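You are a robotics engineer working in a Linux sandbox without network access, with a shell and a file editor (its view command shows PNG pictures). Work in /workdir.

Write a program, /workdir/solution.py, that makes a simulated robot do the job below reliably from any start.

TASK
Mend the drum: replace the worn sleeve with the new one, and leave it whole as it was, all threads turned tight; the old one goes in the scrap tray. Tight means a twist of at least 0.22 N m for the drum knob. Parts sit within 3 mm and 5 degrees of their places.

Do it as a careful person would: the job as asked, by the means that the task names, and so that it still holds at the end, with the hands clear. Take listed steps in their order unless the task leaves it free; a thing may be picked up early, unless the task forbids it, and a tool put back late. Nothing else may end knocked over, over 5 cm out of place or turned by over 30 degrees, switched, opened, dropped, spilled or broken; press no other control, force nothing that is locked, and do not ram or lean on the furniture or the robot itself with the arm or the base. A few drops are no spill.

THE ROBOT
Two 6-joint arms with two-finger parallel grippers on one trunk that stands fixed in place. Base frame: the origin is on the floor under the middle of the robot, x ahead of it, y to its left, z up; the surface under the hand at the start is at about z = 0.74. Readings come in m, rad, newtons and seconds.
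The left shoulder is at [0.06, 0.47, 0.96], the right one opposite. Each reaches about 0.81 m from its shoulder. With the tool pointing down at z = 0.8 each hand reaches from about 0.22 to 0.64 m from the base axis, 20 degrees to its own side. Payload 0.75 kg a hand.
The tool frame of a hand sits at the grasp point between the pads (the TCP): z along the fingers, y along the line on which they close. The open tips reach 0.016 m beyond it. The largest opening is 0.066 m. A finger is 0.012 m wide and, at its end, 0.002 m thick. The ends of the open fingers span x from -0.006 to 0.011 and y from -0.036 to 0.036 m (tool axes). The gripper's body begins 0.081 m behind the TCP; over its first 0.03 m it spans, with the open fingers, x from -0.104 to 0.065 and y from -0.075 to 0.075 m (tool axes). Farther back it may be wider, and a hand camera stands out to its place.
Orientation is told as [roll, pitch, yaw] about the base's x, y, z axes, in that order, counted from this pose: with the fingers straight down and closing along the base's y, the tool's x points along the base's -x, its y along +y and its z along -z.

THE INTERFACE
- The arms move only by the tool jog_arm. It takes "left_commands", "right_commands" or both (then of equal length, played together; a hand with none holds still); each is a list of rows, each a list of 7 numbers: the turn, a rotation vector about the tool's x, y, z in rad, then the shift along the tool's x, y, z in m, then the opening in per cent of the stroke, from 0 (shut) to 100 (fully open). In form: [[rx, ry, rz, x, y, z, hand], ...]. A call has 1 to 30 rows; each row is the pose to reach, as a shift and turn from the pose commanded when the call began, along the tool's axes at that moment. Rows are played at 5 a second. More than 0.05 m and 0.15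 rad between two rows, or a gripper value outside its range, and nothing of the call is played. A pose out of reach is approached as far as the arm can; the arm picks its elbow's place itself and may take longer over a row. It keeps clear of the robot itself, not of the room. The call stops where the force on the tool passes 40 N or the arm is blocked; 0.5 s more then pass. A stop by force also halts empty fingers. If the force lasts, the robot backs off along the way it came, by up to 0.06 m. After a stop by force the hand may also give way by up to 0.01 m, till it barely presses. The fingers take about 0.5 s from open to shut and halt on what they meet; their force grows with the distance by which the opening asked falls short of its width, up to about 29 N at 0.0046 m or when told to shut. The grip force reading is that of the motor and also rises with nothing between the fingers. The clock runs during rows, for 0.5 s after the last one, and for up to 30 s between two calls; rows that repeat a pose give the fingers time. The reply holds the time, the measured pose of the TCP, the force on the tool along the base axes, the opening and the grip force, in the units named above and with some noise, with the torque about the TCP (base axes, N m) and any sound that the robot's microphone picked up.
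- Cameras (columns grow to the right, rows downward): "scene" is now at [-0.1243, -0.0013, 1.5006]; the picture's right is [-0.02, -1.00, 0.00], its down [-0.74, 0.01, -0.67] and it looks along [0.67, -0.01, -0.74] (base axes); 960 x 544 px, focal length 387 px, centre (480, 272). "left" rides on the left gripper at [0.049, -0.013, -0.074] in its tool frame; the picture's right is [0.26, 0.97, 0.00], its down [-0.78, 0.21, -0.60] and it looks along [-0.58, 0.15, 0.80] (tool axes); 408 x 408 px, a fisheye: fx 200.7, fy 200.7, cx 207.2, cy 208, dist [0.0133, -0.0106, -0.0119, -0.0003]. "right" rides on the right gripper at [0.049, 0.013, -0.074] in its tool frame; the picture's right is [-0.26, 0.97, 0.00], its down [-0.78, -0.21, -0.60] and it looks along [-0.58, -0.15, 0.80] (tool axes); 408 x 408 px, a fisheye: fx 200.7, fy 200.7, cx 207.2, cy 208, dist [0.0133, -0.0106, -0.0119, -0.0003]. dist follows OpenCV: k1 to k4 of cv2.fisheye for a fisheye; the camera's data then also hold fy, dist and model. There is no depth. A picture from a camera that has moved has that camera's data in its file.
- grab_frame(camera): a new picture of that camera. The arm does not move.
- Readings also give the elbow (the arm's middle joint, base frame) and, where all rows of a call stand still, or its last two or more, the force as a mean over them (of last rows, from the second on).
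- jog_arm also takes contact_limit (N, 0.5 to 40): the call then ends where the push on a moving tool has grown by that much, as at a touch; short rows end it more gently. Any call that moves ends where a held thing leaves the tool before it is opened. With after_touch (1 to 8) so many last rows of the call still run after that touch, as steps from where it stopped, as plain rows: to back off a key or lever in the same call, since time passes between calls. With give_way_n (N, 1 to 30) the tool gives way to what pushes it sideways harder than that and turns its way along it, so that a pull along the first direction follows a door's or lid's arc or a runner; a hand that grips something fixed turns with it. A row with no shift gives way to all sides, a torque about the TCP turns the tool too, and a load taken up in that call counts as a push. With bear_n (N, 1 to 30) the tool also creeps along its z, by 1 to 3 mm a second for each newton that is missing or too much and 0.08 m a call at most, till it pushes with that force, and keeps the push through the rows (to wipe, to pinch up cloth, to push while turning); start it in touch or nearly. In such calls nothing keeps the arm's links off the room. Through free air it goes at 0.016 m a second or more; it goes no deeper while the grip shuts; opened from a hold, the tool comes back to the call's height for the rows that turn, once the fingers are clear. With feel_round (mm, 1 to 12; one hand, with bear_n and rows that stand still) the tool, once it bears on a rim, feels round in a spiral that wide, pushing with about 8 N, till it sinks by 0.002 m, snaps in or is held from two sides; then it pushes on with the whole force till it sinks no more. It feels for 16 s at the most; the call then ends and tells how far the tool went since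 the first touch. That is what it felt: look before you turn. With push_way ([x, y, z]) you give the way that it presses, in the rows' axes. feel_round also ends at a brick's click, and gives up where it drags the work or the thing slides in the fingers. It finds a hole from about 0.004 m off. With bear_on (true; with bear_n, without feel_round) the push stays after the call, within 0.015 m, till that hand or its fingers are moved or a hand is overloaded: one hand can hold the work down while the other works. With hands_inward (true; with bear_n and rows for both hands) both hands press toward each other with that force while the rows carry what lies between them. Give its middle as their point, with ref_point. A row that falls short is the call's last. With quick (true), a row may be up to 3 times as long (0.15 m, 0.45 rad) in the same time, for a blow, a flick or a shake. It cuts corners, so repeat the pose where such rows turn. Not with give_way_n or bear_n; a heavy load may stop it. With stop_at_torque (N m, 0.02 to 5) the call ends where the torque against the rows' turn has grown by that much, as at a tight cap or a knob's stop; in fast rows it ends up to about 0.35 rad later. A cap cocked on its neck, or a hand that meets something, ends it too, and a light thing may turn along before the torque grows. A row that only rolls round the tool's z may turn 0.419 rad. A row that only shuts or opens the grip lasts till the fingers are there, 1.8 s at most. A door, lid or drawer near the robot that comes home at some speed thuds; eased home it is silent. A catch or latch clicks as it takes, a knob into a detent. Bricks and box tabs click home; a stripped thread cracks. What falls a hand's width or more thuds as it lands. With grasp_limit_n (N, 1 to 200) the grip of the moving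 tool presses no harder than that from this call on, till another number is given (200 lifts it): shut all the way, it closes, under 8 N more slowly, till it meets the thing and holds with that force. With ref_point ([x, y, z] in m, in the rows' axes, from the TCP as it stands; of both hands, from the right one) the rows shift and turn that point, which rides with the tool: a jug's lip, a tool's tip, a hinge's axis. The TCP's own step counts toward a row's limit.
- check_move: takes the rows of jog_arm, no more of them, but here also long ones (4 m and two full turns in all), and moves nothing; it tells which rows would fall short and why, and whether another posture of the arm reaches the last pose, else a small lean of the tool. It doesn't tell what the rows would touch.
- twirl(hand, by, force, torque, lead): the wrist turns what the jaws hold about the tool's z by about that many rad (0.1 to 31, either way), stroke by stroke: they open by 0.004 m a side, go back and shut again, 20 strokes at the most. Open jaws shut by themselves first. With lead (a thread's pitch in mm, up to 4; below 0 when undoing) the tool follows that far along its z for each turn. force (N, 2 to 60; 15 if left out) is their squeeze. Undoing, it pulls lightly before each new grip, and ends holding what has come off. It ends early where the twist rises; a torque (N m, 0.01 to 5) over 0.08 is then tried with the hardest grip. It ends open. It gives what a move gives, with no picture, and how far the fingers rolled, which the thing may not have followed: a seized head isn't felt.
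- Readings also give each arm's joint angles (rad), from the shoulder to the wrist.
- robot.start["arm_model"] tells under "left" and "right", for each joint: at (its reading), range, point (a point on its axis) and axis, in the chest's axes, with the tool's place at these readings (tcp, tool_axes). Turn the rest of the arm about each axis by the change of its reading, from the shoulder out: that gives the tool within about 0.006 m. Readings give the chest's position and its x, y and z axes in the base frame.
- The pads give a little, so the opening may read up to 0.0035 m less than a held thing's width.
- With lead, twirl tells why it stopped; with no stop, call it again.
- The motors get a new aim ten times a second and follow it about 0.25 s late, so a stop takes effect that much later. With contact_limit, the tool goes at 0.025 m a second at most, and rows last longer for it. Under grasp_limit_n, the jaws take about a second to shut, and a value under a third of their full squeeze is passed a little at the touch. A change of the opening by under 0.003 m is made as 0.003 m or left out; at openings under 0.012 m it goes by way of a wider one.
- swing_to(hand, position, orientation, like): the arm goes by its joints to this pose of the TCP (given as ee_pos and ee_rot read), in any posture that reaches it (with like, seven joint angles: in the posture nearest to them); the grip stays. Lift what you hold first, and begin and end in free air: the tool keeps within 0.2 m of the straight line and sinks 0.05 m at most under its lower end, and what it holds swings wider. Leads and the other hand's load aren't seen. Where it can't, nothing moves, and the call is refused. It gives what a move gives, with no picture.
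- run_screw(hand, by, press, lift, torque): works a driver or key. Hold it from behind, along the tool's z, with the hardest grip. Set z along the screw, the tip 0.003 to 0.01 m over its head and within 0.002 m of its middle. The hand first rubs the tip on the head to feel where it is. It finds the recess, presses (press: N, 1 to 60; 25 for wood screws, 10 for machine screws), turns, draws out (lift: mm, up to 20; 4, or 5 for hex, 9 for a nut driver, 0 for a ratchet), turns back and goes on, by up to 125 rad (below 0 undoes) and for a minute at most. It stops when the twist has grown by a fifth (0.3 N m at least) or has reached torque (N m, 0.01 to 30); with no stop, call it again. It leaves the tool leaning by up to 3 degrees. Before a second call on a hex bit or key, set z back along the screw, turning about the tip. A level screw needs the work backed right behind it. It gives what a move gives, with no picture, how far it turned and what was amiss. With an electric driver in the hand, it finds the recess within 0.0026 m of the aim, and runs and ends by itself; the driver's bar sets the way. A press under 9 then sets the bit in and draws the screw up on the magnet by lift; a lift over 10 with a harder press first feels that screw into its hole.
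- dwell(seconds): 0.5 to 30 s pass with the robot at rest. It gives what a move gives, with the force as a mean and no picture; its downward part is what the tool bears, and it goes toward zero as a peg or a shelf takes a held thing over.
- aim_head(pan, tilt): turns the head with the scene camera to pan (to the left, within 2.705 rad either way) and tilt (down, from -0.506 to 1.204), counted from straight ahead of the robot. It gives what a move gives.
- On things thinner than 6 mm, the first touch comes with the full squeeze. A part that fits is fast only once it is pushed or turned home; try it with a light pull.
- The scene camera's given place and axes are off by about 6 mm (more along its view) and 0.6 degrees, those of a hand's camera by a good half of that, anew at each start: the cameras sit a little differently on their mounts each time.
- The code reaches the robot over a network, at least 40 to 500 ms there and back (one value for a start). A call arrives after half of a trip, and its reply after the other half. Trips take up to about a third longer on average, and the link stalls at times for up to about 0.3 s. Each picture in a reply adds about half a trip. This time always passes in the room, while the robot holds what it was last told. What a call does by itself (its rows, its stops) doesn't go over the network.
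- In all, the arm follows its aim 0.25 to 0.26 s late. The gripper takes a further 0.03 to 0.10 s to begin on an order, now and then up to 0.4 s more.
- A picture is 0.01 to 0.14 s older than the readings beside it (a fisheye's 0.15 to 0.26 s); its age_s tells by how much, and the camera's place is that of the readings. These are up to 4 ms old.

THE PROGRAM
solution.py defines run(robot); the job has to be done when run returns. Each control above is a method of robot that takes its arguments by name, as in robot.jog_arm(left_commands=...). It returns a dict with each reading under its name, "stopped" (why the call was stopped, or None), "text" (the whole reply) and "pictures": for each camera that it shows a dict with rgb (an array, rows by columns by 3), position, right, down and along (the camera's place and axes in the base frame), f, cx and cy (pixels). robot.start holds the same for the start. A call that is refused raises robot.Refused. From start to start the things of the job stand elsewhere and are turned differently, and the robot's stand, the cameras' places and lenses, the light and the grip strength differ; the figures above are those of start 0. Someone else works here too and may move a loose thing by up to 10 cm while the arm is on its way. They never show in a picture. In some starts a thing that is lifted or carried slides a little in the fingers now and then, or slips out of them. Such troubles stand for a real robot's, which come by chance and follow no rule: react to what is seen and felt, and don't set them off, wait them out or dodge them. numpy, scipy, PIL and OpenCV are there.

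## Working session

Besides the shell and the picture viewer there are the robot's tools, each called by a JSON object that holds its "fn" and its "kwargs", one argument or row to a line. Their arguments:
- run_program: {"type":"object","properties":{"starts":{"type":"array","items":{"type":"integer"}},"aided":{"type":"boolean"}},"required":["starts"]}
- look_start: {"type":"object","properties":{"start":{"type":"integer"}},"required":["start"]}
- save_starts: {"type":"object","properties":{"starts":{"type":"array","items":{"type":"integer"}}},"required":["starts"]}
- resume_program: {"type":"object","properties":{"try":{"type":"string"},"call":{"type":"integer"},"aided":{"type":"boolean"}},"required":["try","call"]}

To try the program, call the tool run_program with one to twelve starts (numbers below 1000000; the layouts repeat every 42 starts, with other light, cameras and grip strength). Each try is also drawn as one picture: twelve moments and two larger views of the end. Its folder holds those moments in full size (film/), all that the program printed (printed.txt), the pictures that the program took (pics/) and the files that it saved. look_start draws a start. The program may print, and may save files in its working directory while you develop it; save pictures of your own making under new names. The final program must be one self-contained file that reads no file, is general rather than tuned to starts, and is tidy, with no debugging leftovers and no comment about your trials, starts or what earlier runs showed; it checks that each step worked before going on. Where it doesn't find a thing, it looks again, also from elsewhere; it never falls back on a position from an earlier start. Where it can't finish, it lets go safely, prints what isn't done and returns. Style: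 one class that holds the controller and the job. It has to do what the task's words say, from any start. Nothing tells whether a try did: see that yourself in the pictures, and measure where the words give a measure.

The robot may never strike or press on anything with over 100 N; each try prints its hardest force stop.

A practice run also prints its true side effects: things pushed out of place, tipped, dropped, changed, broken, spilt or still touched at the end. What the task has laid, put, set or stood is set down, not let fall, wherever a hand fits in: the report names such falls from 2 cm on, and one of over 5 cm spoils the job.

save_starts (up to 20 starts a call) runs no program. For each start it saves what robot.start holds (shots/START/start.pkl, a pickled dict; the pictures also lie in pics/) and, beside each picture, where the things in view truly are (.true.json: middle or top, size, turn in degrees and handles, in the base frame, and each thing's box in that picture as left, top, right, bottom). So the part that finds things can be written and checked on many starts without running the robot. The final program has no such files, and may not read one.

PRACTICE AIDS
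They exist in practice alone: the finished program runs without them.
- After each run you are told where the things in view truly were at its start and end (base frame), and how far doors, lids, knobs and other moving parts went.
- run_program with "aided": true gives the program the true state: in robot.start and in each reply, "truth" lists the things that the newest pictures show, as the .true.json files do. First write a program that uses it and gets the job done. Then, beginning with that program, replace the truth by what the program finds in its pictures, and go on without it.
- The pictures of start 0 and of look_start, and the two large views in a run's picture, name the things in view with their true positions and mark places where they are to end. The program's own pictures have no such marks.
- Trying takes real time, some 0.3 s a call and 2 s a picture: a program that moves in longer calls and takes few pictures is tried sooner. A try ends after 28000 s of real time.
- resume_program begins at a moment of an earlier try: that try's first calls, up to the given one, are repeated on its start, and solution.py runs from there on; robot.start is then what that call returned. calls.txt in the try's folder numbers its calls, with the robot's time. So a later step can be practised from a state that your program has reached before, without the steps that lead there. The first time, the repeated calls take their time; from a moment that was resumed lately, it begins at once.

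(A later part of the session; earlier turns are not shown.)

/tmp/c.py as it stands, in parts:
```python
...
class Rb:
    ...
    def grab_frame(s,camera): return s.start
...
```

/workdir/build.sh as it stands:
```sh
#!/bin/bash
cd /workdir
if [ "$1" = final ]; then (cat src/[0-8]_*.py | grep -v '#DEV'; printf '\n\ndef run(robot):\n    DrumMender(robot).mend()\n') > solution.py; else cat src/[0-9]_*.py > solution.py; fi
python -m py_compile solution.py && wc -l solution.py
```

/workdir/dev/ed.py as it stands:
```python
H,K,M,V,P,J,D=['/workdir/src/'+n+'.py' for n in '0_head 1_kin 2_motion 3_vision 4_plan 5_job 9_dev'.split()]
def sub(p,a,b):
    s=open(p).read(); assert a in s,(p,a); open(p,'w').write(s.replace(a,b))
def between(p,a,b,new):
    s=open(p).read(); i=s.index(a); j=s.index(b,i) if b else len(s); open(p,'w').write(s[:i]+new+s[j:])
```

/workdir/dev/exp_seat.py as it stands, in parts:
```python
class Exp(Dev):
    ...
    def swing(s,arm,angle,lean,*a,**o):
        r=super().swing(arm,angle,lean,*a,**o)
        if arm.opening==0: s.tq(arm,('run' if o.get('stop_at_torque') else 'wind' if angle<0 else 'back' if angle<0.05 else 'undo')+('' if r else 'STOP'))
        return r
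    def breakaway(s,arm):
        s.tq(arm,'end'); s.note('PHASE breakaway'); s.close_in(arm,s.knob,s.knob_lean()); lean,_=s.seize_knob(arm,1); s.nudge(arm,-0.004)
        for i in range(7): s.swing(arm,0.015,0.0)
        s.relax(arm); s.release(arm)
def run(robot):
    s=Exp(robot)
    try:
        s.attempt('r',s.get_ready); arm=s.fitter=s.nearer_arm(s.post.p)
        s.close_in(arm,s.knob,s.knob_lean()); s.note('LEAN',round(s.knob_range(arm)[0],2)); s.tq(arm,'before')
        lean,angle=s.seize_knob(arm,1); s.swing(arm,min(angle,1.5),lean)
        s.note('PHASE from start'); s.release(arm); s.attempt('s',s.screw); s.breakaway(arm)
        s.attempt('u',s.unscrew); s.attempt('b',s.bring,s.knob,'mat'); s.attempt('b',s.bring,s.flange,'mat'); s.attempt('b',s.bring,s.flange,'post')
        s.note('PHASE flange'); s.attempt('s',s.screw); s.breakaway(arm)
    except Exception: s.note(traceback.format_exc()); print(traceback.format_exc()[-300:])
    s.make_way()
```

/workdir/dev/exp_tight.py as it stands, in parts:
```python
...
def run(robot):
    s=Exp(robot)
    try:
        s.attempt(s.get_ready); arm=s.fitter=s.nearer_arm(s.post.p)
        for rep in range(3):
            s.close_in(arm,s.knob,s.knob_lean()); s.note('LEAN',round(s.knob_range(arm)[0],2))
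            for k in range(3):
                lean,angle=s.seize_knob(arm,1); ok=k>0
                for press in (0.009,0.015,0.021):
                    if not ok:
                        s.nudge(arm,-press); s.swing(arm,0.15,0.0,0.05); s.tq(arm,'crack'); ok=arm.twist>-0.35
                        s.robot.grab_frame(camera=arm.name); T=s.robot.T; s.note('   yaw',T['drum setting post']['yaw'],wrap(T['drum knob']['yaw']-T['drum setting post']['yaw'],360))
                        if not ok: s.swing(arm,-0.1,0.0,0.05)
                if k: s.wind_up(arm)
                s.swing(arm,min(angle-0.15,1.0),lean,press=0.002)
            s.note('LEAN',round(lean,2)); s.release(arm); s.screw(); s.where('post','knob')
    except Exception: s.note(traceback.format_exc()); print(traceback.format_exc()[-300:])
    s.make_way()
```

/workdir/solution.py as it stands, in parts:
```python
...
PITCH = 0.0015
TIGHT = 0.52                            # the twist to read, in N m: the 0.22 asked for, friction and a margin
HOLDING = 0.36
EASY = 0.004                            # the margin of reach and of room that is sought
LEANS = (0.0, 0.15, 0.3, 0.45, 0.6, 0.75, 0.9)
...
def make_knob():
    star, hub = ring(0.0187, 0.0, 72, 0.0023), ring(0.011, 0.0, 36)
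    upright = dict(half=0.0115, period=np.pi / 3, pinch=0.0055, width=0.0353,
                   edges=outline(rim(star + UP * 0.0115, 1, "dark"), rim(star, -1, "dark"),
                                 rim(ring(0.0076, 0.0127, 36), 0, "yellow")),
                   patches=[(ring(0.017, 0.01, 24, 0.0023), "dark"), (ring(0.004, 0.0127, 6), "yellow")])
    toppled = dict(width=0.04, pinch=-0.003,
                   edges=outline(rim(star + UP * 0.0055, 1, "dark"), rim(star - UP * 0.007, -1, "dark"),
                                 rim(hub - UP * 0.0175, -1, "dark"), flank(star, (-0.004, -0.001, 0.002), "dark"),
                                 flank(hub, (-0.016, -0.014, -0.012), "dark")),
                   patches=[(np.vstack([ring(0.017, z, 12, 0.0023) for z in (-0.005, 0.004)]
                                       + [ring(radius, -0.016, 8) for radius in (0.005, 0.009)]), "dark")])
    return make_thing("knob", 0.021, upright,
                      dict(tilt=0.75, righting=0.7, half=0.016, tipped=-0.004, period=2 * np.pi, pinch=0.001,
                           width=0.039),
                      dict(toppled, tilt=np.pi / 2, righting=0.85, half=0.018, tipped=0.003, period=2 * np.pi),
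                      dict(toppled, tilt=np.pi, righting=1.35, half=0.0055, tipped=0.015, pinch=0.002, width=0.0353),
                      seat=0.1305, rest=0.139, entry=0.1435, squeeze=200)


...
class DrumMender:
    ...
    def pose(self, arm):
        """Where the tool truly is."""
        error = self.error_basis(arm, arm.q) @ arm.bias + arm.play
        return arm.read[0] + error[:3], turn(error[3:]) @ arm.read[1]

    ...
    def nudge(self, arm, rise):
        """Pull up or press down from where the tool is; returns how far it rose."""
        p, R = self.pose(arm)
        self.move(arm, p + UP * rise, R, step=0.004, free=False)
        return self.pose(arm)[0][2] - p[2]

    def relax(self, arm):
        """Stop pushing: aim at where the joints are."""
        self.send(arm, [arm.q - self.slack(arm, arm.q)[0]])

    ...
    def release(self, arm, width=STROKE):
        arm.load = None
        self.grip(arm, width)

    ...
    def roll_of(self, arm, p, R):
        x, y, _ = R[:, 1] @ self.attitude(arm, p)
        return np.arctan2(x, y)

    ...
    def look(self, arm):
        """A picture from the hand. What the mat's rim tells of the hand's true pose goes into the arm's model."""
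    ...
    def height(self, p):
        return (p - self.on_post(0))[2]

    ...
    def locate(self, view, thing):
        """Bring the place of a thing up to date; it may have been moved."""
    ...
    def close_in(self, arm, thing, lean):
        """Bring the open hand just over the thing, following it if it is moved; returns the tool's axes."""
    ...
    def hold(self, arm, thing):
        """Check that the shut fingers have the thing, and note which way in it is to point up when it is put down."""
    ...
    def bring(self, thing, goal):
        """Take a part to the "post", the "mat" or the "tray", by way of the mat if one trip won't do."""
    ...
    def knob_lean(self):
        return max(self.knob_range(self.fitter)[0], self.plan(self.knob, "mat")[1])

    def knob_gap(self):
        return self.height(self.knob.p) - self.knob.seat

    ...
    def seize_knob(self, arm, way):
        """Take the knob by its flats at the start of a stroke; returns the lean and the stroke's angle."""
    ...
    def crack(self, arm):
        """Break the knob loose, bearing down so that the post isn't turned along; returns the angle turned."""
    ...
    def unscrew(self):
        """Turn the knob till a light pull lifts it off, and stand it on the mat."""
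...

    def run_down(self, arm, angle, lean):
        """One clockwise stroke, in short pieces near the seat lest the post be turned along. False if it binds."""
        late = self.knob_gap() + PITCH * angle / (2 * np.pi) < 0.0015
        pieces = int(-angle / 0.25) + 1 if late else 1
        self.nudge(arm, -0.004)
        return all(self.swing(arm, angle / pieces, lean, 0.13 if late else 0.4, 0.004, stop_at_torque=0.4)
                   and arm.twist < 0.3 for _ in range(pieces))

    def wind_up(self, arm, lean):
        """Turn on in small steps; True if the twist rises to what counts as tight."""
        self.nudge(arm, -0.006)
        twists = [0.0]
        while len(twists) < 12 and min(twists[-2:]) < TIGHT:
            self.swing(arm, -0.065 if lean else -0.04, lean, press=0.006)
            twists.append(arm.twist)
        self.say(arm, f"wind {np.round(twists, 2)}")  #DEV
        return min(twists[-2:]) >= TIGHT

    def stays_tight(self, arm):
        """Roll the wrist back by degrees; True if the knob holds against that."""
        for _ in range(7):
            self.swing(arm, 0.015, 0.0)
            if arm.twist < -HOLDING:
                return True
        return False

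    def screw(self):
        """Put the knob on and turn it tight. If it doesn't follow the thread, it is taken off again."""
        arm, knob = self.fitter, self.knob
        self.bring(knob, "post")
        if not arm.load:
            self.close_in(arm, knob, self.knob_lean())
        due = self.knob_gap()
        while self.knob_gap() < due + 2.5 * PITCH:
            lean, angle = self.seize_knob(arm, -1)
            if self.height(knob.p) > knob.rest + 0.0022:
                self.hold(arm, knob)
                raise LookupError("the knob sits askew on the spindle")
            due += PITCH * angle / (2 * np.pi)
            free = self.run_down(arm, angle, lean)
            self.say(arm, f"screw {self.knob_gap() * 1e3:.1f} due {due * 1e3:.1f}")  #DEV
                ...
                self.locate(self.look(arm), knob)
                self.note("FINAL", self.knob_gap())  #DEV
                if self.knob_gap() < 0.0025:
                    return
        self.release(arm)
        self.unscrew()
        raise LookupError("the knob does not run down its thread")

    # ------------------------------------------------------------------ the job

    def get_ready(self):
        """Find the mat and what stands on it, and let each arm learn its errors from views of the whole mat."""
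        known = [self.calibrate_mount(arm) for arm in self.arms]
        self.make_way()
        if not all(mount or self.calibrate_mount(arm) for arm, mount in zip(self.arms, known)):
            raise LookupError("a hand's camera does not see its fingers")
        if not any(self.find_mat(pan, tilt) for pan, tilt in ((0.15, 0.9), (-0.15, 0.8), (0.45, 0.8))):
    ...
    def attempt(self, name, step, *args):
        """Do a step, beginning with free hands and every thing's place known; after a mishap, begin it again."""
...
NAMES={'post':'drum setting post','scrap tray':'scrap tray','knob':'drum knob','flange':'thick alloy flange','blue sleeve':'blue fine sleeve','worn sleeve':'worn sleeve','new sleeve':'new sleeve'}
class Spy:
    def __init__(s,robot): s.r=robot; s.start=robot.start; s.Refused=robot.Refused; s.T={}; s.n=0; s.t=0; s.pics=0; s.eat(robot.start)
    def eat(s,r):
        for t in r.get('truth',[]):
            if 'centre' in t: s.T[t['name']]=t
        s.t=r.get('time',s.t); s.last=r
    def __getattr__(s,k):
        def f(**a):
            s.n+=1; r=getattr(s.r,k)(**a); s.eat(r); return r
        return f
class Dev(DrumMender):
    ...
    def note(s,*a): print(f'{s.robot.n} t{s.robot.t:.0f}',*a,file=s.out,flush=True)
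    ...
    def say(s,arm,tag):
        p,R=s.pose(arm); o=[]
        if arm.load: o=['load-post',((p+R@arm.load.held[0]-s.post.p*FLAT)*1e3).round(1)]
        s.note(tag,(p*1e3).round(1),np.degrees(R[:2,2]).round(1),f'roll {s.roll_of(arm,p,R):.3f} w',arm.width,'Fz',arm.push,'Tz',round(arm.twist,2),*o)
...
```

```bash
cd /workdir && cat > dev/exp_prof.py <<'E'
HAND='left'
def run(robot):
    out=open('more.txt','w'); n=[0]
    def step(a=0,dz=0,g=0,tag=''):
        r=robot.jog_arm(**{HAND+'_commands':[[0,0,a,0,0,dz,g]]})
        T={t['name']:t for t in (r.get('truth') or robot.grab_frame(camera=HAND)['truth']) if 'centre' in t}
        k,p,f=T['drum knob'],T['drum setting post'],T.get('thick alloy flange',{'centre':[0,0,0],'yaw':0,'foot_top_z':[0,0]})
        lev=lambda t,z0: round((t['centre'][2]+sum(t['foot_top_z']))*1e3-z0)
        if tag: print('\n#',tag,file=out); n[0]=0
        print(f"{r[HAND+'_torque'][2]:+.2f}@{(k['yaw']-p['yaw']+180)%360-180:.0f} p{p['yaw']%100:.0f} k{lev(k,2641)} f{lev(f,2592)} z{r[HAND+'_ee_pos'][2]*1e3-880:.1f} F{r[HAND+'_wrist_force'][2]:.0f}".replace('0.','.',1),r['stopped'] or '',end='| ' if n[0]%5<4 else '\n',file=out,flush=True); n[0]+=1
        return r[HAND+'_torque'][2]
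    PLAN(step)
E
cp dev/exp_prof.py solution.py; cat >> solution.py <<'E'
def PLAN(step):
    step(tag='unpressed clockwise')
    for i in range(16):
        if step(0.04)>0.55: break
    step(-0.035,tag='regrip'); step(g=90); step(g=90); step(); step()
    step(tag='back')
    for i in range(4): step(-0.015)
    step(tag='on')
    for i in range(14): step(0.03)
    step(-0.045,tag='regrip'); step(g=90); step(); step()
    step(tag='back')
    for i in range(5): step(-0.015)
    for j in range(6):
        step(0,0.002,tag=f'press {2*j+2}'); step(0.06); step(0.06); step(-0.06); step(-0.06)
    for j in range(7):
        step(0,-0.003,tag=f'press {9-3*j}'); step(0.06); step(0.06); step(-0.06); step(-0.06)
    step(g=90)
E
```

```text
(no output)
```

{"fn": "resume_program", "kwargs": {
  "try": "050_start41",
  "call": 45,
  "aided": true
}}

```text
start 41: the program ran to its end; ended at 158 s after 113 calls; force stops 0; side effects: none; picture: runs/057_start41/film.png
truly, at the start (base frame, m): drum setting post middle [0.492, 0.226, 0.816], turned -123.0 degrees; wide steel flange middle [0.492, 0.226, 0.779], turned -123.0 degrees; new sleeve middle [0.365, 0.392, 0.769], turned -153.0 degrees; blue fine sleeve middle [0.492, 0.226, 0.839], turned -123.0 degrees; thick alloy flange middle [0.492, 0.226, 0.864], turned -123.0 degrees; drum knob middle [0.492, 0.226, 0.88], turned -123.0 degrees; worn sleeve middle [0.492, 0.226, 0.801], turned -123.0 degrees; scrap tray top [0.475, 0.019, 0.754], turned -86.0 degrees; scrap tray middle [0.475, 0.019, 0.764], turned -86.0 degrees; sanding drum parts board middle [0.398, 0.264, 0.745], turned -86.0 degrees
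truly, at the end (base frame, m): drum setting post middle [0.486, 0.23, 0.816], turned -131.0 degrees; wide steel flange middle [0.486, 0.23, 0.779], turned -131.0 degrees; new sleeve middle [0.365, 0.392, 0.769], turned -153.0 degrees; blue fine sleeve middle [0.487, 0.23, 0.839], turned -131.0 degrees; thick alloy flange middle [0.486, 0.23, 0.863], turned -131.0 degrees; drum knob middle [0.486, 0.23, 0.88], turned -160.0 degrees; worn sleeve middle [0.487, 0.23, 0.801], turned -131.0 degrees; scrap tray top [0.475, 0.019, 0.754], turned -86.0 degrees; sanding drum parts board middle [0.398, 0.264, 0.745], turned -86.0 degrees; scrap tray middle [0.475, 0.019, 0.764], turned -86.0 degrees; sanding drum leaflet middle [0.713, 0.093, 0.873], turned -87.0 degrees; blue work t-shirt middle [0.712, 0.529, 0.784], its own corners (two of the hem, then the upper outer ends) [[0.618, 0.521, 0.743], [0.722, 0.547, 0.742], [0.631, 0.401, 0.752], [0.643, 0.589, 0.741]], the middle of its top edge [0.822, 0.497, 0.745], 12% lying open
```

```bash
cd /workdir; cat runs/057_start41/more.txt
```

```text
# unpressed clockwise
-.02@0 p77 k0 f0 z11.2 F-0 | +.19@-1 p77 k0 f0 z11.2 F1 | +.22@-3 p77 k0 f0 z11.2 F0 | +.22@-5 p77 k0 f0 z11.2 F0 | +.29@-7 p77 k0 f0 z11.1 F1 
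+.29@-9 p77 k0 f0 z11.1 F0 | +.31@-12 p77 k0 f0 z11.1 F1 | +.37@-14 p77 k0 f0 z11.1 F-0 | +.39@-16 p77 k0 f0 z11.1 F0 | +.45@-18 p77 k0 f0 z11.1 F0 
+.54@-20 p77 k0 f0 z11.1 F-0 | +.61@-22 p77 k-1 f0 z11.1 F-1 | 
# regrip
+.01@-22 p77 k-1 f0 z11.1 F-1 | +.04@-22 p77 k-2 f0 z11.1 F-7 | +.01@-22 p77 k-2 f0 z11.1 F-6 | +.01@-22 p77 k0 f0 z11.2 F-4 | +.02@-22 p77 k0 f0 z11.2 F-4 

# back
+.01@-22 p77 k0 f0 z11.2 F-4 | -.09@-22 p77 k0 f0 z11.2 F-3 | -.32@-22 p77 k0 f0 z11.2 F-5 | -.44@-22 p77 k0 f0 z11.2 F-3 | -.50@-21 p77 k-1 f-1 z11.1 F0 

# on
-.49@-21 p77 k0 f-1 z11.1 F0 | +.04@-21 p77 k0 f0 z11.1 F0 | +.45@-21 p77 k0 f0 z11.1 F-2 | +.58@-22 p77 k-1 f-1 z11.1 F0 | +.68@-23 p77 k-1 f-1 z11.1 F0 
+.61@-24 p77 k-2 f-2 z10.9 F0 | +.70@-26 p77 k-2 f-3 z10.9 F1 | +.82@-27 p77 k-2 f-3 z10.9 F1 | +.73@-27 p76 k-1 f-1 z10.9 F-1 | +.72@-28 p75 k-2 f-3 z10.9 F-0 
+.75@-28 p74 k-2 f-3 z10.9 F-1 | +.76@-29 p73 k-2 f-3 z10.9 F-1 | +.76@-29 p72 k-2 f-3 z10.9 F-1 | +.79@-30 p71 k-2 f-2 z10.9 F-2 | +.71@-30 p70 k-2 f-3 z10.9 F-0 

# regrip
+.14@-30 p70 k-2 f-3 z10.9 F-1 | +.09@-30 p70 k-2 f-3 z11.2 F-7 | +.03@-30 p70 k-2 f-3 z11.9 F0 | -.02@-30 p70 k-2 f-3 z11.9 F0 | 
# back
+.00@-30 p70 k-2 f-2 z11.9 F1 | -.15@-30 p70 k-2 f-3 z11.9 F-0 | -.30@-30 p70 k-2 f-3 z11.9 F0 | -.27@-30 p70 k-2 f-3 z11.8 F-1 | -.25@-30 p70 k-2 f-3 z11.8 F0 
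-.41@-30 p70 k-2 f-3 z11.8 F1 | 
# press 2
-.24@-29 p70 k-2 f-3 z11.8 F-1 | +.68@-29 p70 k-2 f-3 z11.8 F-1 | +.68@-28 p67 k-2 f-3 z11.8 F0 | -.23@-29 p67 k-2 f-3 z11.8 F-0 | -.53@-28 p67 k-2 f-3 z11.7 F0 

# press 4
-.57@-28 p67 k-2 f-3 z11.7 F-0 | +.26@-28 p67 k-2 f-3 z11.7 F0 | +.79@-28 p67 k-2 f-3 z11.8 F0 | +.00@-29 p67 k-2 f-3 z11.8 F1 | -.58@-28 p67 k-2 f-3 z11.8 F-1 

# press 6
-.19@-27 p67 k-2 f-3 z11.6 F1 | +.58@-27 p67 k-2 f-3 z11.7 F-0 | +.76@-28 p67 k-2 f-3 z11.7 F-0 | -.08@-29 p67 k-2 f-3 z11.6 F3 | -.43@-27 p67 k-2 f-2 z11.6 F0 

# press 8
-.39@-27 p67 k-2 f-3 z11.7 F0 | +.19@-27 p67 k-2 f-3 z11.6 F2 | +.63@-29 p67 k-2 f-3 z11.6 F0 | -.09@-29 p67 k-2 f-3 z11.6 F0 | -.63@-29 p67 k-2 f-2 z11.6 F1 

# press 10
-.20@-28 p67 k-2 f-3 z11.5 F5 | +.06@-29 p67 k-2 f-3 z11.3 F6 | +.63@-30 p67 k-2 f-3 z11.5 F2 | -.08@-30 p67 k-2 f-3 z11.5 F-0 | -.63@-30 p67 k-2 f-3 z11.4 F-0 

# press 12
-.62@-29 p67 k-2 f-3 z11.4 F3 | +.11@-30 p67 k-2 f-3 z11.3 F1 | +.60@-30 p67 k-2 f-3 z11.4 F0 | -.27@-30 p67 k-2 f-3 z11.4 F1 | -.73@-30 p67 k-2 f-3 z11.3 F1 

# press 9
-.60@-30 p67 k-2 f-3 z11.4 F1 | +.26@-29 p67 k-2 f-3 z11.4 F1 | +.66@-30 p67 k-2 f-3 z11.4 F-0 | -.11@-30 p67 k-2 f-3 z11.4 F0 | -.53@-30 p68 k-2 f-3 z11.5 F-1 

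# press 6
-.29@-30 p69 k0 f0 z11.6 F-3 | +.40@-29 p68 k-1 f-2 z11.6 F-1 | +.66@-29 p67 k-2 f-2 z11.6 F-0 | -.07@-30 p67 k-2 f-3 z11.6 F-4 | -.56@-30 p68 k-2 f-2 z11.6 F-1 

# press 3
-.51@-30 p68 k-2 f-2 z11.7 F-4 | +.07@-29 p67 k0 f0 z11.9 F-9 | +.53@-30 p66 k-2 f-2 z11.9 F-4 | -.25@-30 p66 k-2 f-3 z11.9 F-1 | -.63@-29 p67 k-2 f-3 z11.9 F-1 

# press 0
-.52@-29 p67 k-1 f-1 z11.9 F-5 | +.36@-29 p67 k-2 f-2 z11.9 F-5 | +.19@-30 p64 k0 f0 z12.0 F-10 | -.30@-29 p65 k0 f0 z12.0 F-6 | -.40@-29 p68 k-1 f-1 z12.0 F-5 

# press -3
-.14@-29 p69 k0 f0 z12.1 F-10 | +.19@-30 p67 k0 f0 z12.1 F-9 | +.14@-29 p63 k0 f0 z12.1 F-10 | -.10@-29 p65 k0 f0 z12.1 F-7 | -.17@-30 p69 k-1 f0 z12.1 F-7 

# press -6
-.03@-29 p69 k0 f0 z12.6 F-12 | +.10@-29 p67 k2 f2 z13.2 F-11 | +.04@-29 p63 k2 f2 z13.2 F-8 | -.01@-29 p66 k7 f6 z15.1 F-18 | +.01@-29 p69 k7 f6 z15.1 F-15 

# press -9
-.02@-29 p69 k8 f7 z14.9 F-19 | +.04@-29 p66 k7 f7 z14.9 F-18 | +.04@-29 p63 k7 f7 z15.2 F-18 | +.01@-29 p66 k7 f7 z14.8 F-16 | -.10@-29 p69 k7 f6 z14.8 F-14 
+.00@-29 p69 k-2 f-3 z18.4 F-8 | 
```

```bash
cd /workdir && cp dev/exp_prof.py solution.py; cat >> solution.py <<'E'
def PLAN(step):
    step(tag='unpressed clockwise')
    for i in range(4): step(0.08)
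    def wiggle(): step(-0.05); step(-0.05); step(0.05); step(0.05)
    step(0,0.008)
    for j in range(8):
        step(0,0.002,tag=f'press {2*j+10}'); wiggle()
    for j in range(7):
        step(0,-0.003,tag=f'press {21-3*j}'); wiggle()
    step(-0.03,tag='regrip'); step(g=90); step(); step(0.03); wiggle()
    step(g=90)
E
```

```text
(no output)
```

{"fn": "resume_program", "kwargs": {
  "try": "050_start41",
  "call": 45,
  "aided": true
}}

```text
start 41: the program ran to its end; ended at 138 s after 90 calls; force stops 0; side effects: none; picture: runs/058_start41/film.png
truly, at the start (base frame, m): drum setting post middle [0.492, 0.226, 0.816], turned -123.0 degrees; wide steel flange middle [0.492, 0.226, 0.779], turned -123.0 degrees; new sleeve middle [0.365, 0.392, 0.769], turned -153.0 degrees; blue fine sleeve middle [0.492, 0.226, 0.839], turned -123.0 degrees; thick alloy flange middle [0.492, 0.226, 0.864], turned -123.0 degrees; drum knob middle [0.492, 0.226, 0.88], turned -123.0 degrees; worn sleeve middle [0.492, 0.226, 0.801], turned -123.0 degrees; scrap tray top [0.475, 0.019, 0.754], turned -86.0 degrees; scrap tray middle [0.475, 0.019, 0.764], turned -86.0 degrees; sanding drum parts board middle [0.398, 0.264, 0.745], turned -86.0 degrees
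truly, at the end (base frame, m): drum setting post middle [0.489, 0.229, 0.816], turned -124.0 degrees; wide steel flange middle [0.489, 0.229, 0.779], turned -124.0 degrees; new sleeve middle [0.365, 0.392, 0.769], turned -153.0 degrees; blue fine sleeve middle [0.49, 0.229, 0.839], turned -124.0 degrees; thick alloy flange middle [0.489, 0.229, 0.864], turned -124.0 degrees; drum knob middle [0.489, 0.229, 0.88], turned -139.0 degrees; worn sleeve middle [0.49, 0.229, 0.801], turned -124.0 degrees; scrap tray top [0.475, 0.019, 0.754], turned -86.0 degrees; sanding drum parts board middle [0.398, 0.264, 0.745], turned -86.0 degrees; scrap tray middle [0.475, 0.019, 0.764], turned -86.0 degrees; sanding drum leaflet middle [0.713, 0.093, 0.873], turned -87.0 degrees; blue work t-shirt middle [0.712, 0.529, 0.784], its own corners (two of the hem, then the upper outer ends) [[0.618, 0.521, 0.743], [0.722, 0.547, 0.742], [0.631, 0.401, 0.752], [0.643, 0.589, 0.741]], the middle of its top edge [0.822, 0.497, 0.745], 12% lying open
```

```bash
cd /workdir; cat runs/058_start41/more.txt | grep -v '^$' | tr '\n' ' ' | sed 's/# /\n/g'
```

```text
unpressed clockwise -.07@0 p77 k0 f0 z11.2 F-0 | +.19@-3 p77 k0 f0 z11.2 F-0 | +.23@-7 p77 k0 f0 z11.2 F-0 | +.33@-12 p77 k0 f0 z11.2 F0 | +.42@-16 p77 k0 f0 z11.2 F1  +.15@-17 p77 k-2 f-3 z10.9 F3 |  
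press 10 +.13@-17 p77 k-1 f-1 z10.8 F5 | -.19@-16 p77 k-2 f-3 z10.8 F5 | -.25@-13 p77 k-1 f0 z10.7 F7 | +.33@-14 p77 k0 f0 z10.8 F0 | +.37@-16 p77 k0 f0 z10.8 F-0  
press 12 +.31@-17 p77 k0 f0 z10.8 F-1 | -.33@-16 p77 k0 f0 z10.8 F2 | -.28@-13 p77 k0 f0 z10.8 F1 | +.32@-13 p77 k0 f0 z10.8 F0 | +.41@-16 p77 k0 f0 z10.8 F-0  
press 14 +.36@-16 p77 k0 f0 z10.8 F2 | -.04@-16 p77 k-2 f-3 z10.7 F5 | -.21@-13 p77 k0 f0 z10.7 F0 | +.21@-14 p77 k0 f0 z10.7 F3 | +.28@-16 p77 k0 f0 z10.7 F2  
press 16 +.10@-17 p77 k-2 f-3 z10.6 F4 | -.35@-16 p77 k0 f0 z10.7 F3 | -.15@-13 p77 k-1 f-3 z10.6 F5 | +.09@-14 p77 k-2 f-3 z10.5 F7 | +.04@-17 p77 k-2 f-3 z10.4 F6  
press 18 +.05@-17 p77 k-2 f-3 z10.3 F9 | -.14@-15 p77 k-2 f-3 z10.3 F7 | -.18@-13 p77 k0 f0 z10.2 F10 | +.26@-14 p77 k0 f0 z10.2 F6 | +.21@-16 p77 k-1 f-1 z10.2 F0  
press 20 +.09@-17 p77 k-1 f-2 z10.1 F10 | -.16@-15 p77 k-2 f-3 z9.9 F9 | -.16@-12 p77 k0 f0 z9.8 F13 | +.13@-14 p77 k0 f0 z9.8 F11 | +.24@-16 p77 k0 f0 z9.7 F3  
press 22 +.06@-17 p77 k-2 f-3 z9.6 F6 | -.24@-15 p77 k0 f0 z9.4 F10 | -.15@-13 p77 k0 f0 z9.3 F6 | +.19@-14 p77 k0 f0 z9.2 F12 | +.15@-17 p77 k-1 f-2 z9.0 F5  
press 24 +.07@-17 p77 k-2 f-3 z8.9 F7 | -.13@-15 p77 k-1 f-3 z8.8 F7 | -.14@-13 p77 k0 f-3 z8.6 F6 | +.14@-14 p77 k-1 f-1 z8.5 F14 | +.12@-16 p77 k-2 f-3 z8.4 F9  
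press 21 +.18@-17 p77 k0 f0 z8.4 F7 | -.16@-15 p77 k-1 f-3 z8.3 F2 | -.12@-13 p77 k0 f-3 z8.1 F1 | +.18@-14 p77 k0 f0 z8.1 F10 | +.15@-16 p77 k-2 f-3 z8.0 F5  
press 18 +.15@-17 p77 k0 f0 z8.0 F0 | -.30@-16 p77 k0 f0 z8.1 F0 | -.34@-13 p77 k0 f0 z8.1 F0 | +.31@-13 p77 k0 f0 z8.1 F6 | +.37@-16 p77 k0 f0 z8.0 F0  
press 15 +.28@-16 p77 k0 f0 z8.1 F0 | -.35@-16 p77 k0 f0 z8.1 F-1 | -.34@-13 p77 k0 f0 z8.1 F-0 | +.27@-13 p77 k0 f0 z8.1 F0 | +.46@-16 p77 k0 f0 z8.2 F-2  
press 12 +.24@-15 p76 k0 f0 z8.3 F-3 | -.29@-15 p76 k0 f0 z8.3 F-3 | -.24@-12 p76 k0 f0 z8.3 F-1 | +.33@-12 p76 k0 f0 z8.3 F-1 | +.38@-15 p76 k0 f0 z8.3 F-0  
press 9 +.40@-15 p76 k0 f0 z8.3 F-2 | -.31@-15 p76 k0 f0 z8.3 F-0 | -.22@-14 p78 k0 f0 z8.4 F-5 | +.31@-14 p77 k0 f0 z8.4 F-5 | +.38@-16 p77 k0 f0 z8.4 F-0  
press 6 +.39@-16 p77 k0 f0 z8.4 F-1 | -.23@-16 p77 k0 f0 z8.4 F-5 | -.28@-13 p77 k0 f0 z8.4 F-2 | +.36@-13 p77 k0 f0 z8.4 F-1 | +.33@-15 p76 k0 f0 z8.7 F-5  
press 3 +.16@-15 p75 k0 f0 z8.7 F-7 | -.11@-14 p76 k0 f0 z8.8 F-9 | -.31@-14 p78 k0 f0 z8.8 F-6 | +.28@-14 p78 k0 f0 z8.8 F-5 | +.39@-15 p76 k0 f0 z8.8 F-5  
regrip -.09@-15 p76 k0 f0 z8.8 F-3 | -.09@-15 p76 k0 f0 z9.6 F-5 | +.00@-15 p76 k0 f0 z11.0 F-5 | +.20@-15 p75 k0 f0 z10.9 F-1 | -.24@-15 p76 k0 f0 z10.9 F-5  -.23@-12 p76 k0 f0 z10.9 F-5 | +.30@-12 p76 k0 f0 z10.8 F0 | +.38@-15 p76 k0 f0 z10.8 F-4 | +.03@-15 p76 k0 f0 z10.9 F-7 |  
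```

```bash
cd /workdir && python - <<'E'
exec(open('dev/ed.py').read())
sub(H,"pinch=0.0055, width=0.0353,","pinch=0.0045, width=0.0353,")
sub(H,"HOLDING = 0.36\n","")
between(H,"TIGHT = 0.52","EASY =","""BINDING = 0.33                          # the twist read at the 0.22 N m asked for, with the wrist's friction
TIGHT = 0.47                            # the same with a margin
""")
between(J,"    def run_down(","    # ------------------------------------------------------------------ the job",'''    def run_down(self, arm, angle, lean):
        """One clockwise stroke, which ends where the knob binds; returns the angle turned.

        A light push makes the thread catch. Near the seat it would hide the rise of the twist, so it is left off.
        """
        late = self.knob_gap() + PITCH * angle / (2 * np.pi) < 0.0015
        press, pieces = (0.0, int(-angle / 0.22) + 1) if late else (0.004, 1)
        roll = self.roll_of(arm, self.knob.p, self.pose(arm)[1])
        if press:
            self.nudge(arm, -press)
        for _ in range(pieces):
            if not self.swing(arm, angle / pieces, lean, press=press, stop_at_torque=0.3) or arm.twist > BINDING:
                break
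        self.relax(arm)
        return self.roll_of(arm, self.knob.p, self.pose(arm)[1]) - roll

    def wind_up(self, arm):
        """Roll the wrist alone, in small steps, while the knob resists; True if it is tight and stays so."""
        self.relax(arm)
        twists = [BINDING]
        while len(twists) < 7 and max(twists[-2:]) >= BINDING and min(twists[-2:]) < TIGHT:
            self.swing(arm, -0.04, 0.0)
            twists.append(arm.twist)
        self.say(arm, f"wind {np.round(twists, 2)}")  #DEV
        return min(twists[-2:]) >= TIGHT and self.holds_back(arm)

    def holds_back(self, arm):
        """Twist the other way; True if the knob withstands as much as is asked for."""
        self.relax(arm)
        for _ in range(5):
            self.swing(arm, 0.015, 0.0)
            if arm.twist < -BINDING:
                return True
        return False

    def screw(self):
        """Put the knob on and turn it tight. If it doesn't follow the thread, it is taken off again."""
        arm, knob = self.fitter, self.knob
        self.bring(knob, "post")
        if not arm.load:
            self.close_in(arm, knob, self.knob_lean())
        due = self.knob_gap()
        while self.knob_gap() < due + 2.5 * PITCH:
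            lean, angle = self.seize_knob(arm, -1)
            if self.height(knob.p) > knob.rest + 0.0022:
                self.hold(arm, knob)
                raise LookupError("the knob sits askew on the spindle")
            if self.knob_gap() < 0.0025 and self.wind_up(arm):
                self.relax(arm)
                self.release(arm)
                self.nudge(arm, 0.03)
                self.locate(self.look(arm), knob)
                self.note("FINAL", self.knob_gap())  #DEV
                if self.knob_gap() < 0.0025:
                    return
            else:
                due += PITCH * min(self.run_down(arm, angle, lean), -0.5) / (2 * np.pi)
                self.say(arm, f"screw {self.knob_gap() * 1e3:.1f} due {due * 1e3:.1f}")  #DEV
        self.release(arm)
        self.unscrew()
        raise LookupError("the knob does not run down its thread")

''')
sub(D,"s.n+=1; r=","s.n+=1\n            if s.n>CAP: raise Exception('call cap')\n            r=")
sub(D,"class Spy:","CAP=1500\nclass Spy:")
E
python - <<'E'
s=open('/workdir/dev/exp_seat.py').read()
s=s.replace("s.nudge(arm,-0.004)\n        for i in range(7)","s.relax(arm)\n        for i in range(6)")
a=s.index("        s.attempt('u'"); b=s.index("    except")
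s=s[:a]+"""        s.note('PHASE again')
        for k in range(2): lean,angle=s.seize_knob(arm,1); angle-=s.crack(arm); s.swing(arm,min(angle,1.2),lean,press=0.003); s.release(arm)
        s.screw(); s.breakaway(arm)
"""+s[b:]
s=s.replace("s.attempt('s',s.screw)","s.screw()")+"CAP=330\n"
open('/workdir/dev/exp_seat.py','w').write(s)
E
./build.sh && cat dev/exp_seat.py >> solution.py && python -c "import solution"
```

```text
1424 solution.py
```

{"fn": "run_program", "kwargs": {
  "starts": [0,35,10,20,24,28,4061],
  "aided": true
}}

```text
start 0: the program ran to its end; ended at 258 s after 205 calls; force stops 0; side effects: none; picture: runs/059_start0/film.png
truly, at the start (base frame, m): drum setting post middle [0.355, 0.092, 0.816], turned -106.0 degrees; wide steel flange middle [0.355, 0.092, 0.779], turned -106.0 degrees; new sleeve middle [0.487, 0.281, 0.769], turned -104.0 degrees; blue fine sleeve middle [0.355, 0.092, 0.839], turned -106.0 degrees; thick alloy flange middle [0.355, 0.092, 0.864], turned -106.0 degrees; drum knob middle [0.355, 0.092, 0.88], turned -106.0 degrees; worn sleeve middle [0.355, 0.092, 0.801], turned -106.0 degrees; scrap tray top [0.486, -0.165, 0.754], turned -88.0 degrees; scrap tray middle [0.486, -0.165, 0.764], turned -88.0 degrees; sanding drum parts board middle [0.416, 0.082, 0.745], turned -88.0 degrees
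truly, at the end (base frame, m): drum setting post middle [0.351, 0.088, 0.816], turned -113.0 degrees; wide steel flange middle [0.351, 0.088, 0.779], turned -113.0 degrees; new sleeve middle [0.487, 0.281, 0.769], turned -104.0 degrees; blue fine sleeve middle [0.35, 0.089, 0.839], turned -113.0 degrees; thick alloy flange middle [0.351, 0.088, 0.864], turned -113.0 degrees; drum knob middle [0.351, 0.088, 0.88], turned -132.0 degrees; worn sleeve middle [0.35, 0.089, 0.801], turned -113.0 degrees; scrap tray top [0.486, -0.165, 0.754], turned -88.0 degrees

start 35: the program ran to its end; ended at 253 s after 205 calls; force stops 0; side effects: none; picture: runs/059_start35/film.png
truly, at the start (base frame, m): drum setting post middle [0.404, 0.182, 0.816], turned -133.0 degrees; wide steel flange middle [0.404, 0.182, 0.779], turned -133.0 degrees; new sleeve middle [0.324, 0.374, 0.769], turned 133.0 degrees; blue fine sleeve middle [0.404, 0.182, 0.839], turned -133.0 degrees; thick alloy flange middle [0.404, 0.182, 0.864], turned -133.0 degrees; drum knob middle [0.404, 0.182, 0.88], turned -133.0 degrees; worn sleeve middle [0.404, 0.182, 0.801], turned -133.0 degrees; scrap tray top [0.375, -0.003, 0.754], turned -91.0 degrees; scrap tray middle [0.375, -0.003, 0.764], turned -91.0 degrees; sanding drum parts board middle [0.319, 0.248, 0.745], turned -91.0 degrees; sanding drum leaflet middle [0.661, 0.055, 0.873], turned -98.0 degrees
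truly, at the end (base frame, m): drum setting post middle [0.403, 0.181, 0.816], turned -135.0 degrees; wide steel flange middle [0.403, 0.181, 0.779], turned -135.0 degrees; new sleeve middle [0.324, 0.374, 0.769], turned 133.0 degrees; blue fine sleeve middle [0.404, 0.181, 0.839], turned -135.0 degrees; thick alloy flange middle [0.403, 0.182, 0.863], turned -135.0 degrees; drum knob middle [0.403, 0.181, 0.88], turned -159.0 degrees; worn sleeve middle [0.404, 0.181, 0.801], turned -135.0 degrees; scrap tray top [0.375, -0.003, 0.754], turned -91.0 degrees; sanding drum parts board middle [0.319, 0.248, 0.745], turned -91.0 degrees; blue work t-shirt middle [0.662, 0.529, 0.784], its own corners (two of the hem, then the upper outer ends) [[0.568, 0.521, 0.743], [0.672, 0.547, 0.742], [0.581, 0.401, 0.752], [0.593, 0.589, 0.741]], the middle of its top edge [0.772, 0.497, 0.745], 12% lying open

start 10: the program ran to its end; ended at 267 s after 249 calls; force stops 0; side effects: none; picture: runs/059_start10/film.png
truly, at the start (base frame, m): drum setting post middle [0.499, 0.081, 0.816], turned -67.0 degrees; wide steel flange middle [0.499, 0.081, 0.779], turned -67.0 degrees; new sleeve middle [0.458, 0.265, 0.769], turned -44.0 degrees; blue fine sleeve middle [0.499, 0.081, 0.839], turned -67.0 degrees; thick alloy flange middle [0.499, 0.081, 0.864], turned -67.0 degrees; drum knob middle [0.499, 0.081, 0.88], turned -67.0 degrees; worn sleeve middle [0.499, 0.081, 0.801], turned -67.0 degrees; scrap tray top [0.466, -0.14, 0.754], turned -92.0 degrees; scrap tray middle [0.466, -0.14, 0.764], turned -92.0 degrees; sanding drum parts board middle [0.413, 0.111, 0.745], turned -92.0 degrees; sanding drum leaflet middle [0.729, 0.024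, 0.873], turned -92.0 degrees
truly, at the end (base frame, m): drum setting post middle [0.492, 0.08, 0.816], turned -76.0 degrees; wide steel flange middle [0.492, 0.08, 0.779], turned -76.0 degrees; new sleeve middle [0.458, 0.265, 0.769], turned -44.0 degrees; blue fine sleeve middle [0.492, 0.08, 0.839], turned -76.0 degrees; thick alloy flange middle [0.492, 0.08, 0.864], turned -76.0 degrees; drum knob middle [0.492, 0.08, 0.88], turned -92.0 degrees; worn sleeve middle [0.492, 0.08, 0.801], turned -76.0 degrees; scrap tray top [0.466, -0.14, 0.754], turned -92.0 degrees

start 20: the program ran to its end; ended at 250 s after 226 calls; force stops 0; side effects: none; picture: runs/059_start20/film.png
truly, at the start (base frame, m): drum setting post middle [0.438, 0.013, 0.816], turned -58.0 degrees; wide steel flange middle [0.438, 0.013, 0.779], turned -58.0 degrees; new sleeve middle [0.489, 0.385, 0.769], turned 28.0 degrees; blue fine sleeve middle [0.438, 0.013, 0.839], turned -58.0 degrees; thick alloy flange middle [0.438, 0.013, 0.864], turned -58.0 degrees; drum knob middle [0.438, 0.013, 0.88], turned -58.0 degrees; worn sleeve middle [0.438, 0.013, 0.801], turned -58.0 degrees; scrap tray top [0.488, -0.147, 0.754], turned -90.0 degrees; scrap tray middle [0.488, -0.147, 0.764], turned -90.0 degrees; sanding drum parts board middle [0.426, 0.103, 0.745], turned -90.0 degrees
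truly, at the end (base frame, m): drum setting post middle [0.442, 0.016, 0.816], turned -58.0 degrees; wide steel flange middle [0.442, 0.016, 0.779], turned -58.0 degrees; new sleeve middle [0.489, 0.385, 0.769], turned 28.0 degrees; blue fine sleeve middle [0.442, 0.016, 0.839], turned -58.0 degrees; thick alloy flange middle [0.443, 0.016, 0.863], turned -58.0 degrees; drum knob middle [0.442, 0.016, 0.88], turned -83.0 degrees; worn sleeve middle [0.442, 0.016, 0.801], turned -58.0 degrees; scrap tray top [0.488, -0.147, 0.754], turned -90.0 degrees

start 24: the program ran to its end; ended at 336 s after 217 calls; force stops 0; side effects: none; picture: runs/059_start24/film.png
truly, at the start (base frame, m): drum setting post middle [0.478, 0.08, 0.816], turned -34.0 degrees; wide steel flange middle [0.478, 0.08, 0.779], turned -34.0 degrees; new sleeve middle [0.573, 0.242, 0.769], turned -31.0 degrees; blue fine sleeve middle [0.478, 0.08, 0.839], turned -34.0 degrees; thick alloy flange middle [0.478, 0.08, 0.864], turned -34.0 degrees; drum knob middle [0.478, 0.08, 0.88], turned -34.0 degrees; worn sleeve middle [0.478, 0.08, 0.801], turned -34.0 degrees; scrap tray top [0.523, -0.142, 0.754], turned -91.0 degrees; scrap tray middle [0.523, -0.142, 0.764], turned -91.0 degrees; sanding drum parts board middle [0.468, 0.109, 0.745], turned -91.0 degrees
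truly, at the end (base frame, m): drum setting post middle [0.478, 0.086, 0.816], turned -42.0 degrees; wide steel flange middle [0.478, 0.086, 0.779], turned -42.0 degrees; new sleeve middle [0.573, 0.242, 0.769], turned -31.0 degrees; blue fine sleeve middle [0.478, 0.085, 0.839], turned -42.0 degrees; thick alloy flange middle [0.478, 0.086, 0.863], turned -42.0 degrees; drum knob middle [0.478, 0.086, 0.88], turned -75.0 degrees; worn sleeve middle [0.478, 0.085, 0.801], turned -42.0 degrees; scrap tray top [0.523, -0.142, 0.754], turned -91.0 degrees

start 28: the program ran to its end; ended at 266 s after 217 calls; force stops 0; side effects: none; picture: runs/059_start28/film.png
truly, at the start (base frame, m): drum setting post middle [0.446, 0.021, 0.816], turned -121.0 degrees; wide steel flange middle [0.446, 0.021, 0.779], turned -121.0 degrees; new sleeve middle [0.512, 0.213, 0.769], turned -13.0 degrees; blue fine sleeve middle [0.446, 0.021, 0.839], turned -121.0 degrees; thick alloy flange middle [0.446, 0.021, 0.864], turned -121.0 degrees; drum knob middle [0.446, 0.021, 0.88], turned -121.0 degrees; worn sleeve middle [0.446, 0.021, 0.801], turned -121.0 degrees; scrap tray top [0.486, -0.141, 0.754], turned -89.0 degrees; sanding drum parts board middle [0.421, 0.108, 0.745], turned -89.0 degrees; scrap tray middle [0.486, -0.141, 0.764], turned -89.0 degrees
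truly, at the end (base frame, m): drum setting post middle [0.45, 0.022, 0.816], turned -123.0 degrees; wide steel flange middle [0.45, 0.022, 0.779], turned -123.0 degrees; new sleeve middle [0.512, 0.213, 0.769], turned -13.0 degrees; blue fine sleeve middle [0.451, 0.022, 0.839], turned -123.0 degrees; thick alloy flange middle [0.451, 0.022, 0.863], turned -123.0 degrees; drum knob middle [0.45, 0.022, 0.88], turned -152.0 degrees; worn sleeve middle [0.451, 0.022, 0.801], turned -123.0 degrees; scrap tray top [0.486, -0.141, 0.754], turned -89.0 degrees

start 4061: the program ran to its end; ended at 292 s after 213 calls; force stops 0; side effects: none; picture: runs/059_start4061/film.png
truly, at the start (base frame, m): drum setting post middle [0.488, 0.086, 0.816], turned -45.0 degrees; wide steel flange middle [0.488, 0.086, 0.779], turned -45.0 degrees; new sleeve middle [0.497, 0.251, 0.769], turned -29.0 degrees; blue fine sleeve middle [0.488, 0.086, 0.839], turned -45.0 degrees; thick alloy flange middle [0.488, 0.086, 0.864], turned -45.0 degrees; drum knob middle [0.488, 0.086, 0.88], turned -45.0 degrees; worn sleeve middle [0.488, 0.086, 0.801], turned -45.0 degrees; scrap tray top [0.545, -0.19, 0.754], turned -94.0 degrees; sanding drum parts board middle [0.503, 0.064, 0.745], turned -94.0 degrees; scrap tray middle [0.545, -0.19, 0.764], turned -94.0 degrees
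truly, at the end (base frame, m): drum setting post middle [0.489, 0.086, 0.816], turned -46.0 degrees; wide steel flange middle [0.489, 0.086, 0.779], turned -46.0 degrees; new sleeve middle [0.497, 0.251, 0.769], turned -29.0 degrees; blue fine sleeve middle [0.489, 0.086, 0.839], turned -46.0 degrees; thick alloy flange middle [0.489, 0.086, 0.864], turned -46.0 degrees; drum knob middle [0.489, 0.086, 0.88], turned -64.0 degrees; worn sleeve middle [0.489, 0.086, 0.801], turned -46.0 degrees; scrap tray top [0.545, -0.19, 0.754], turned -94.0 degrees
```

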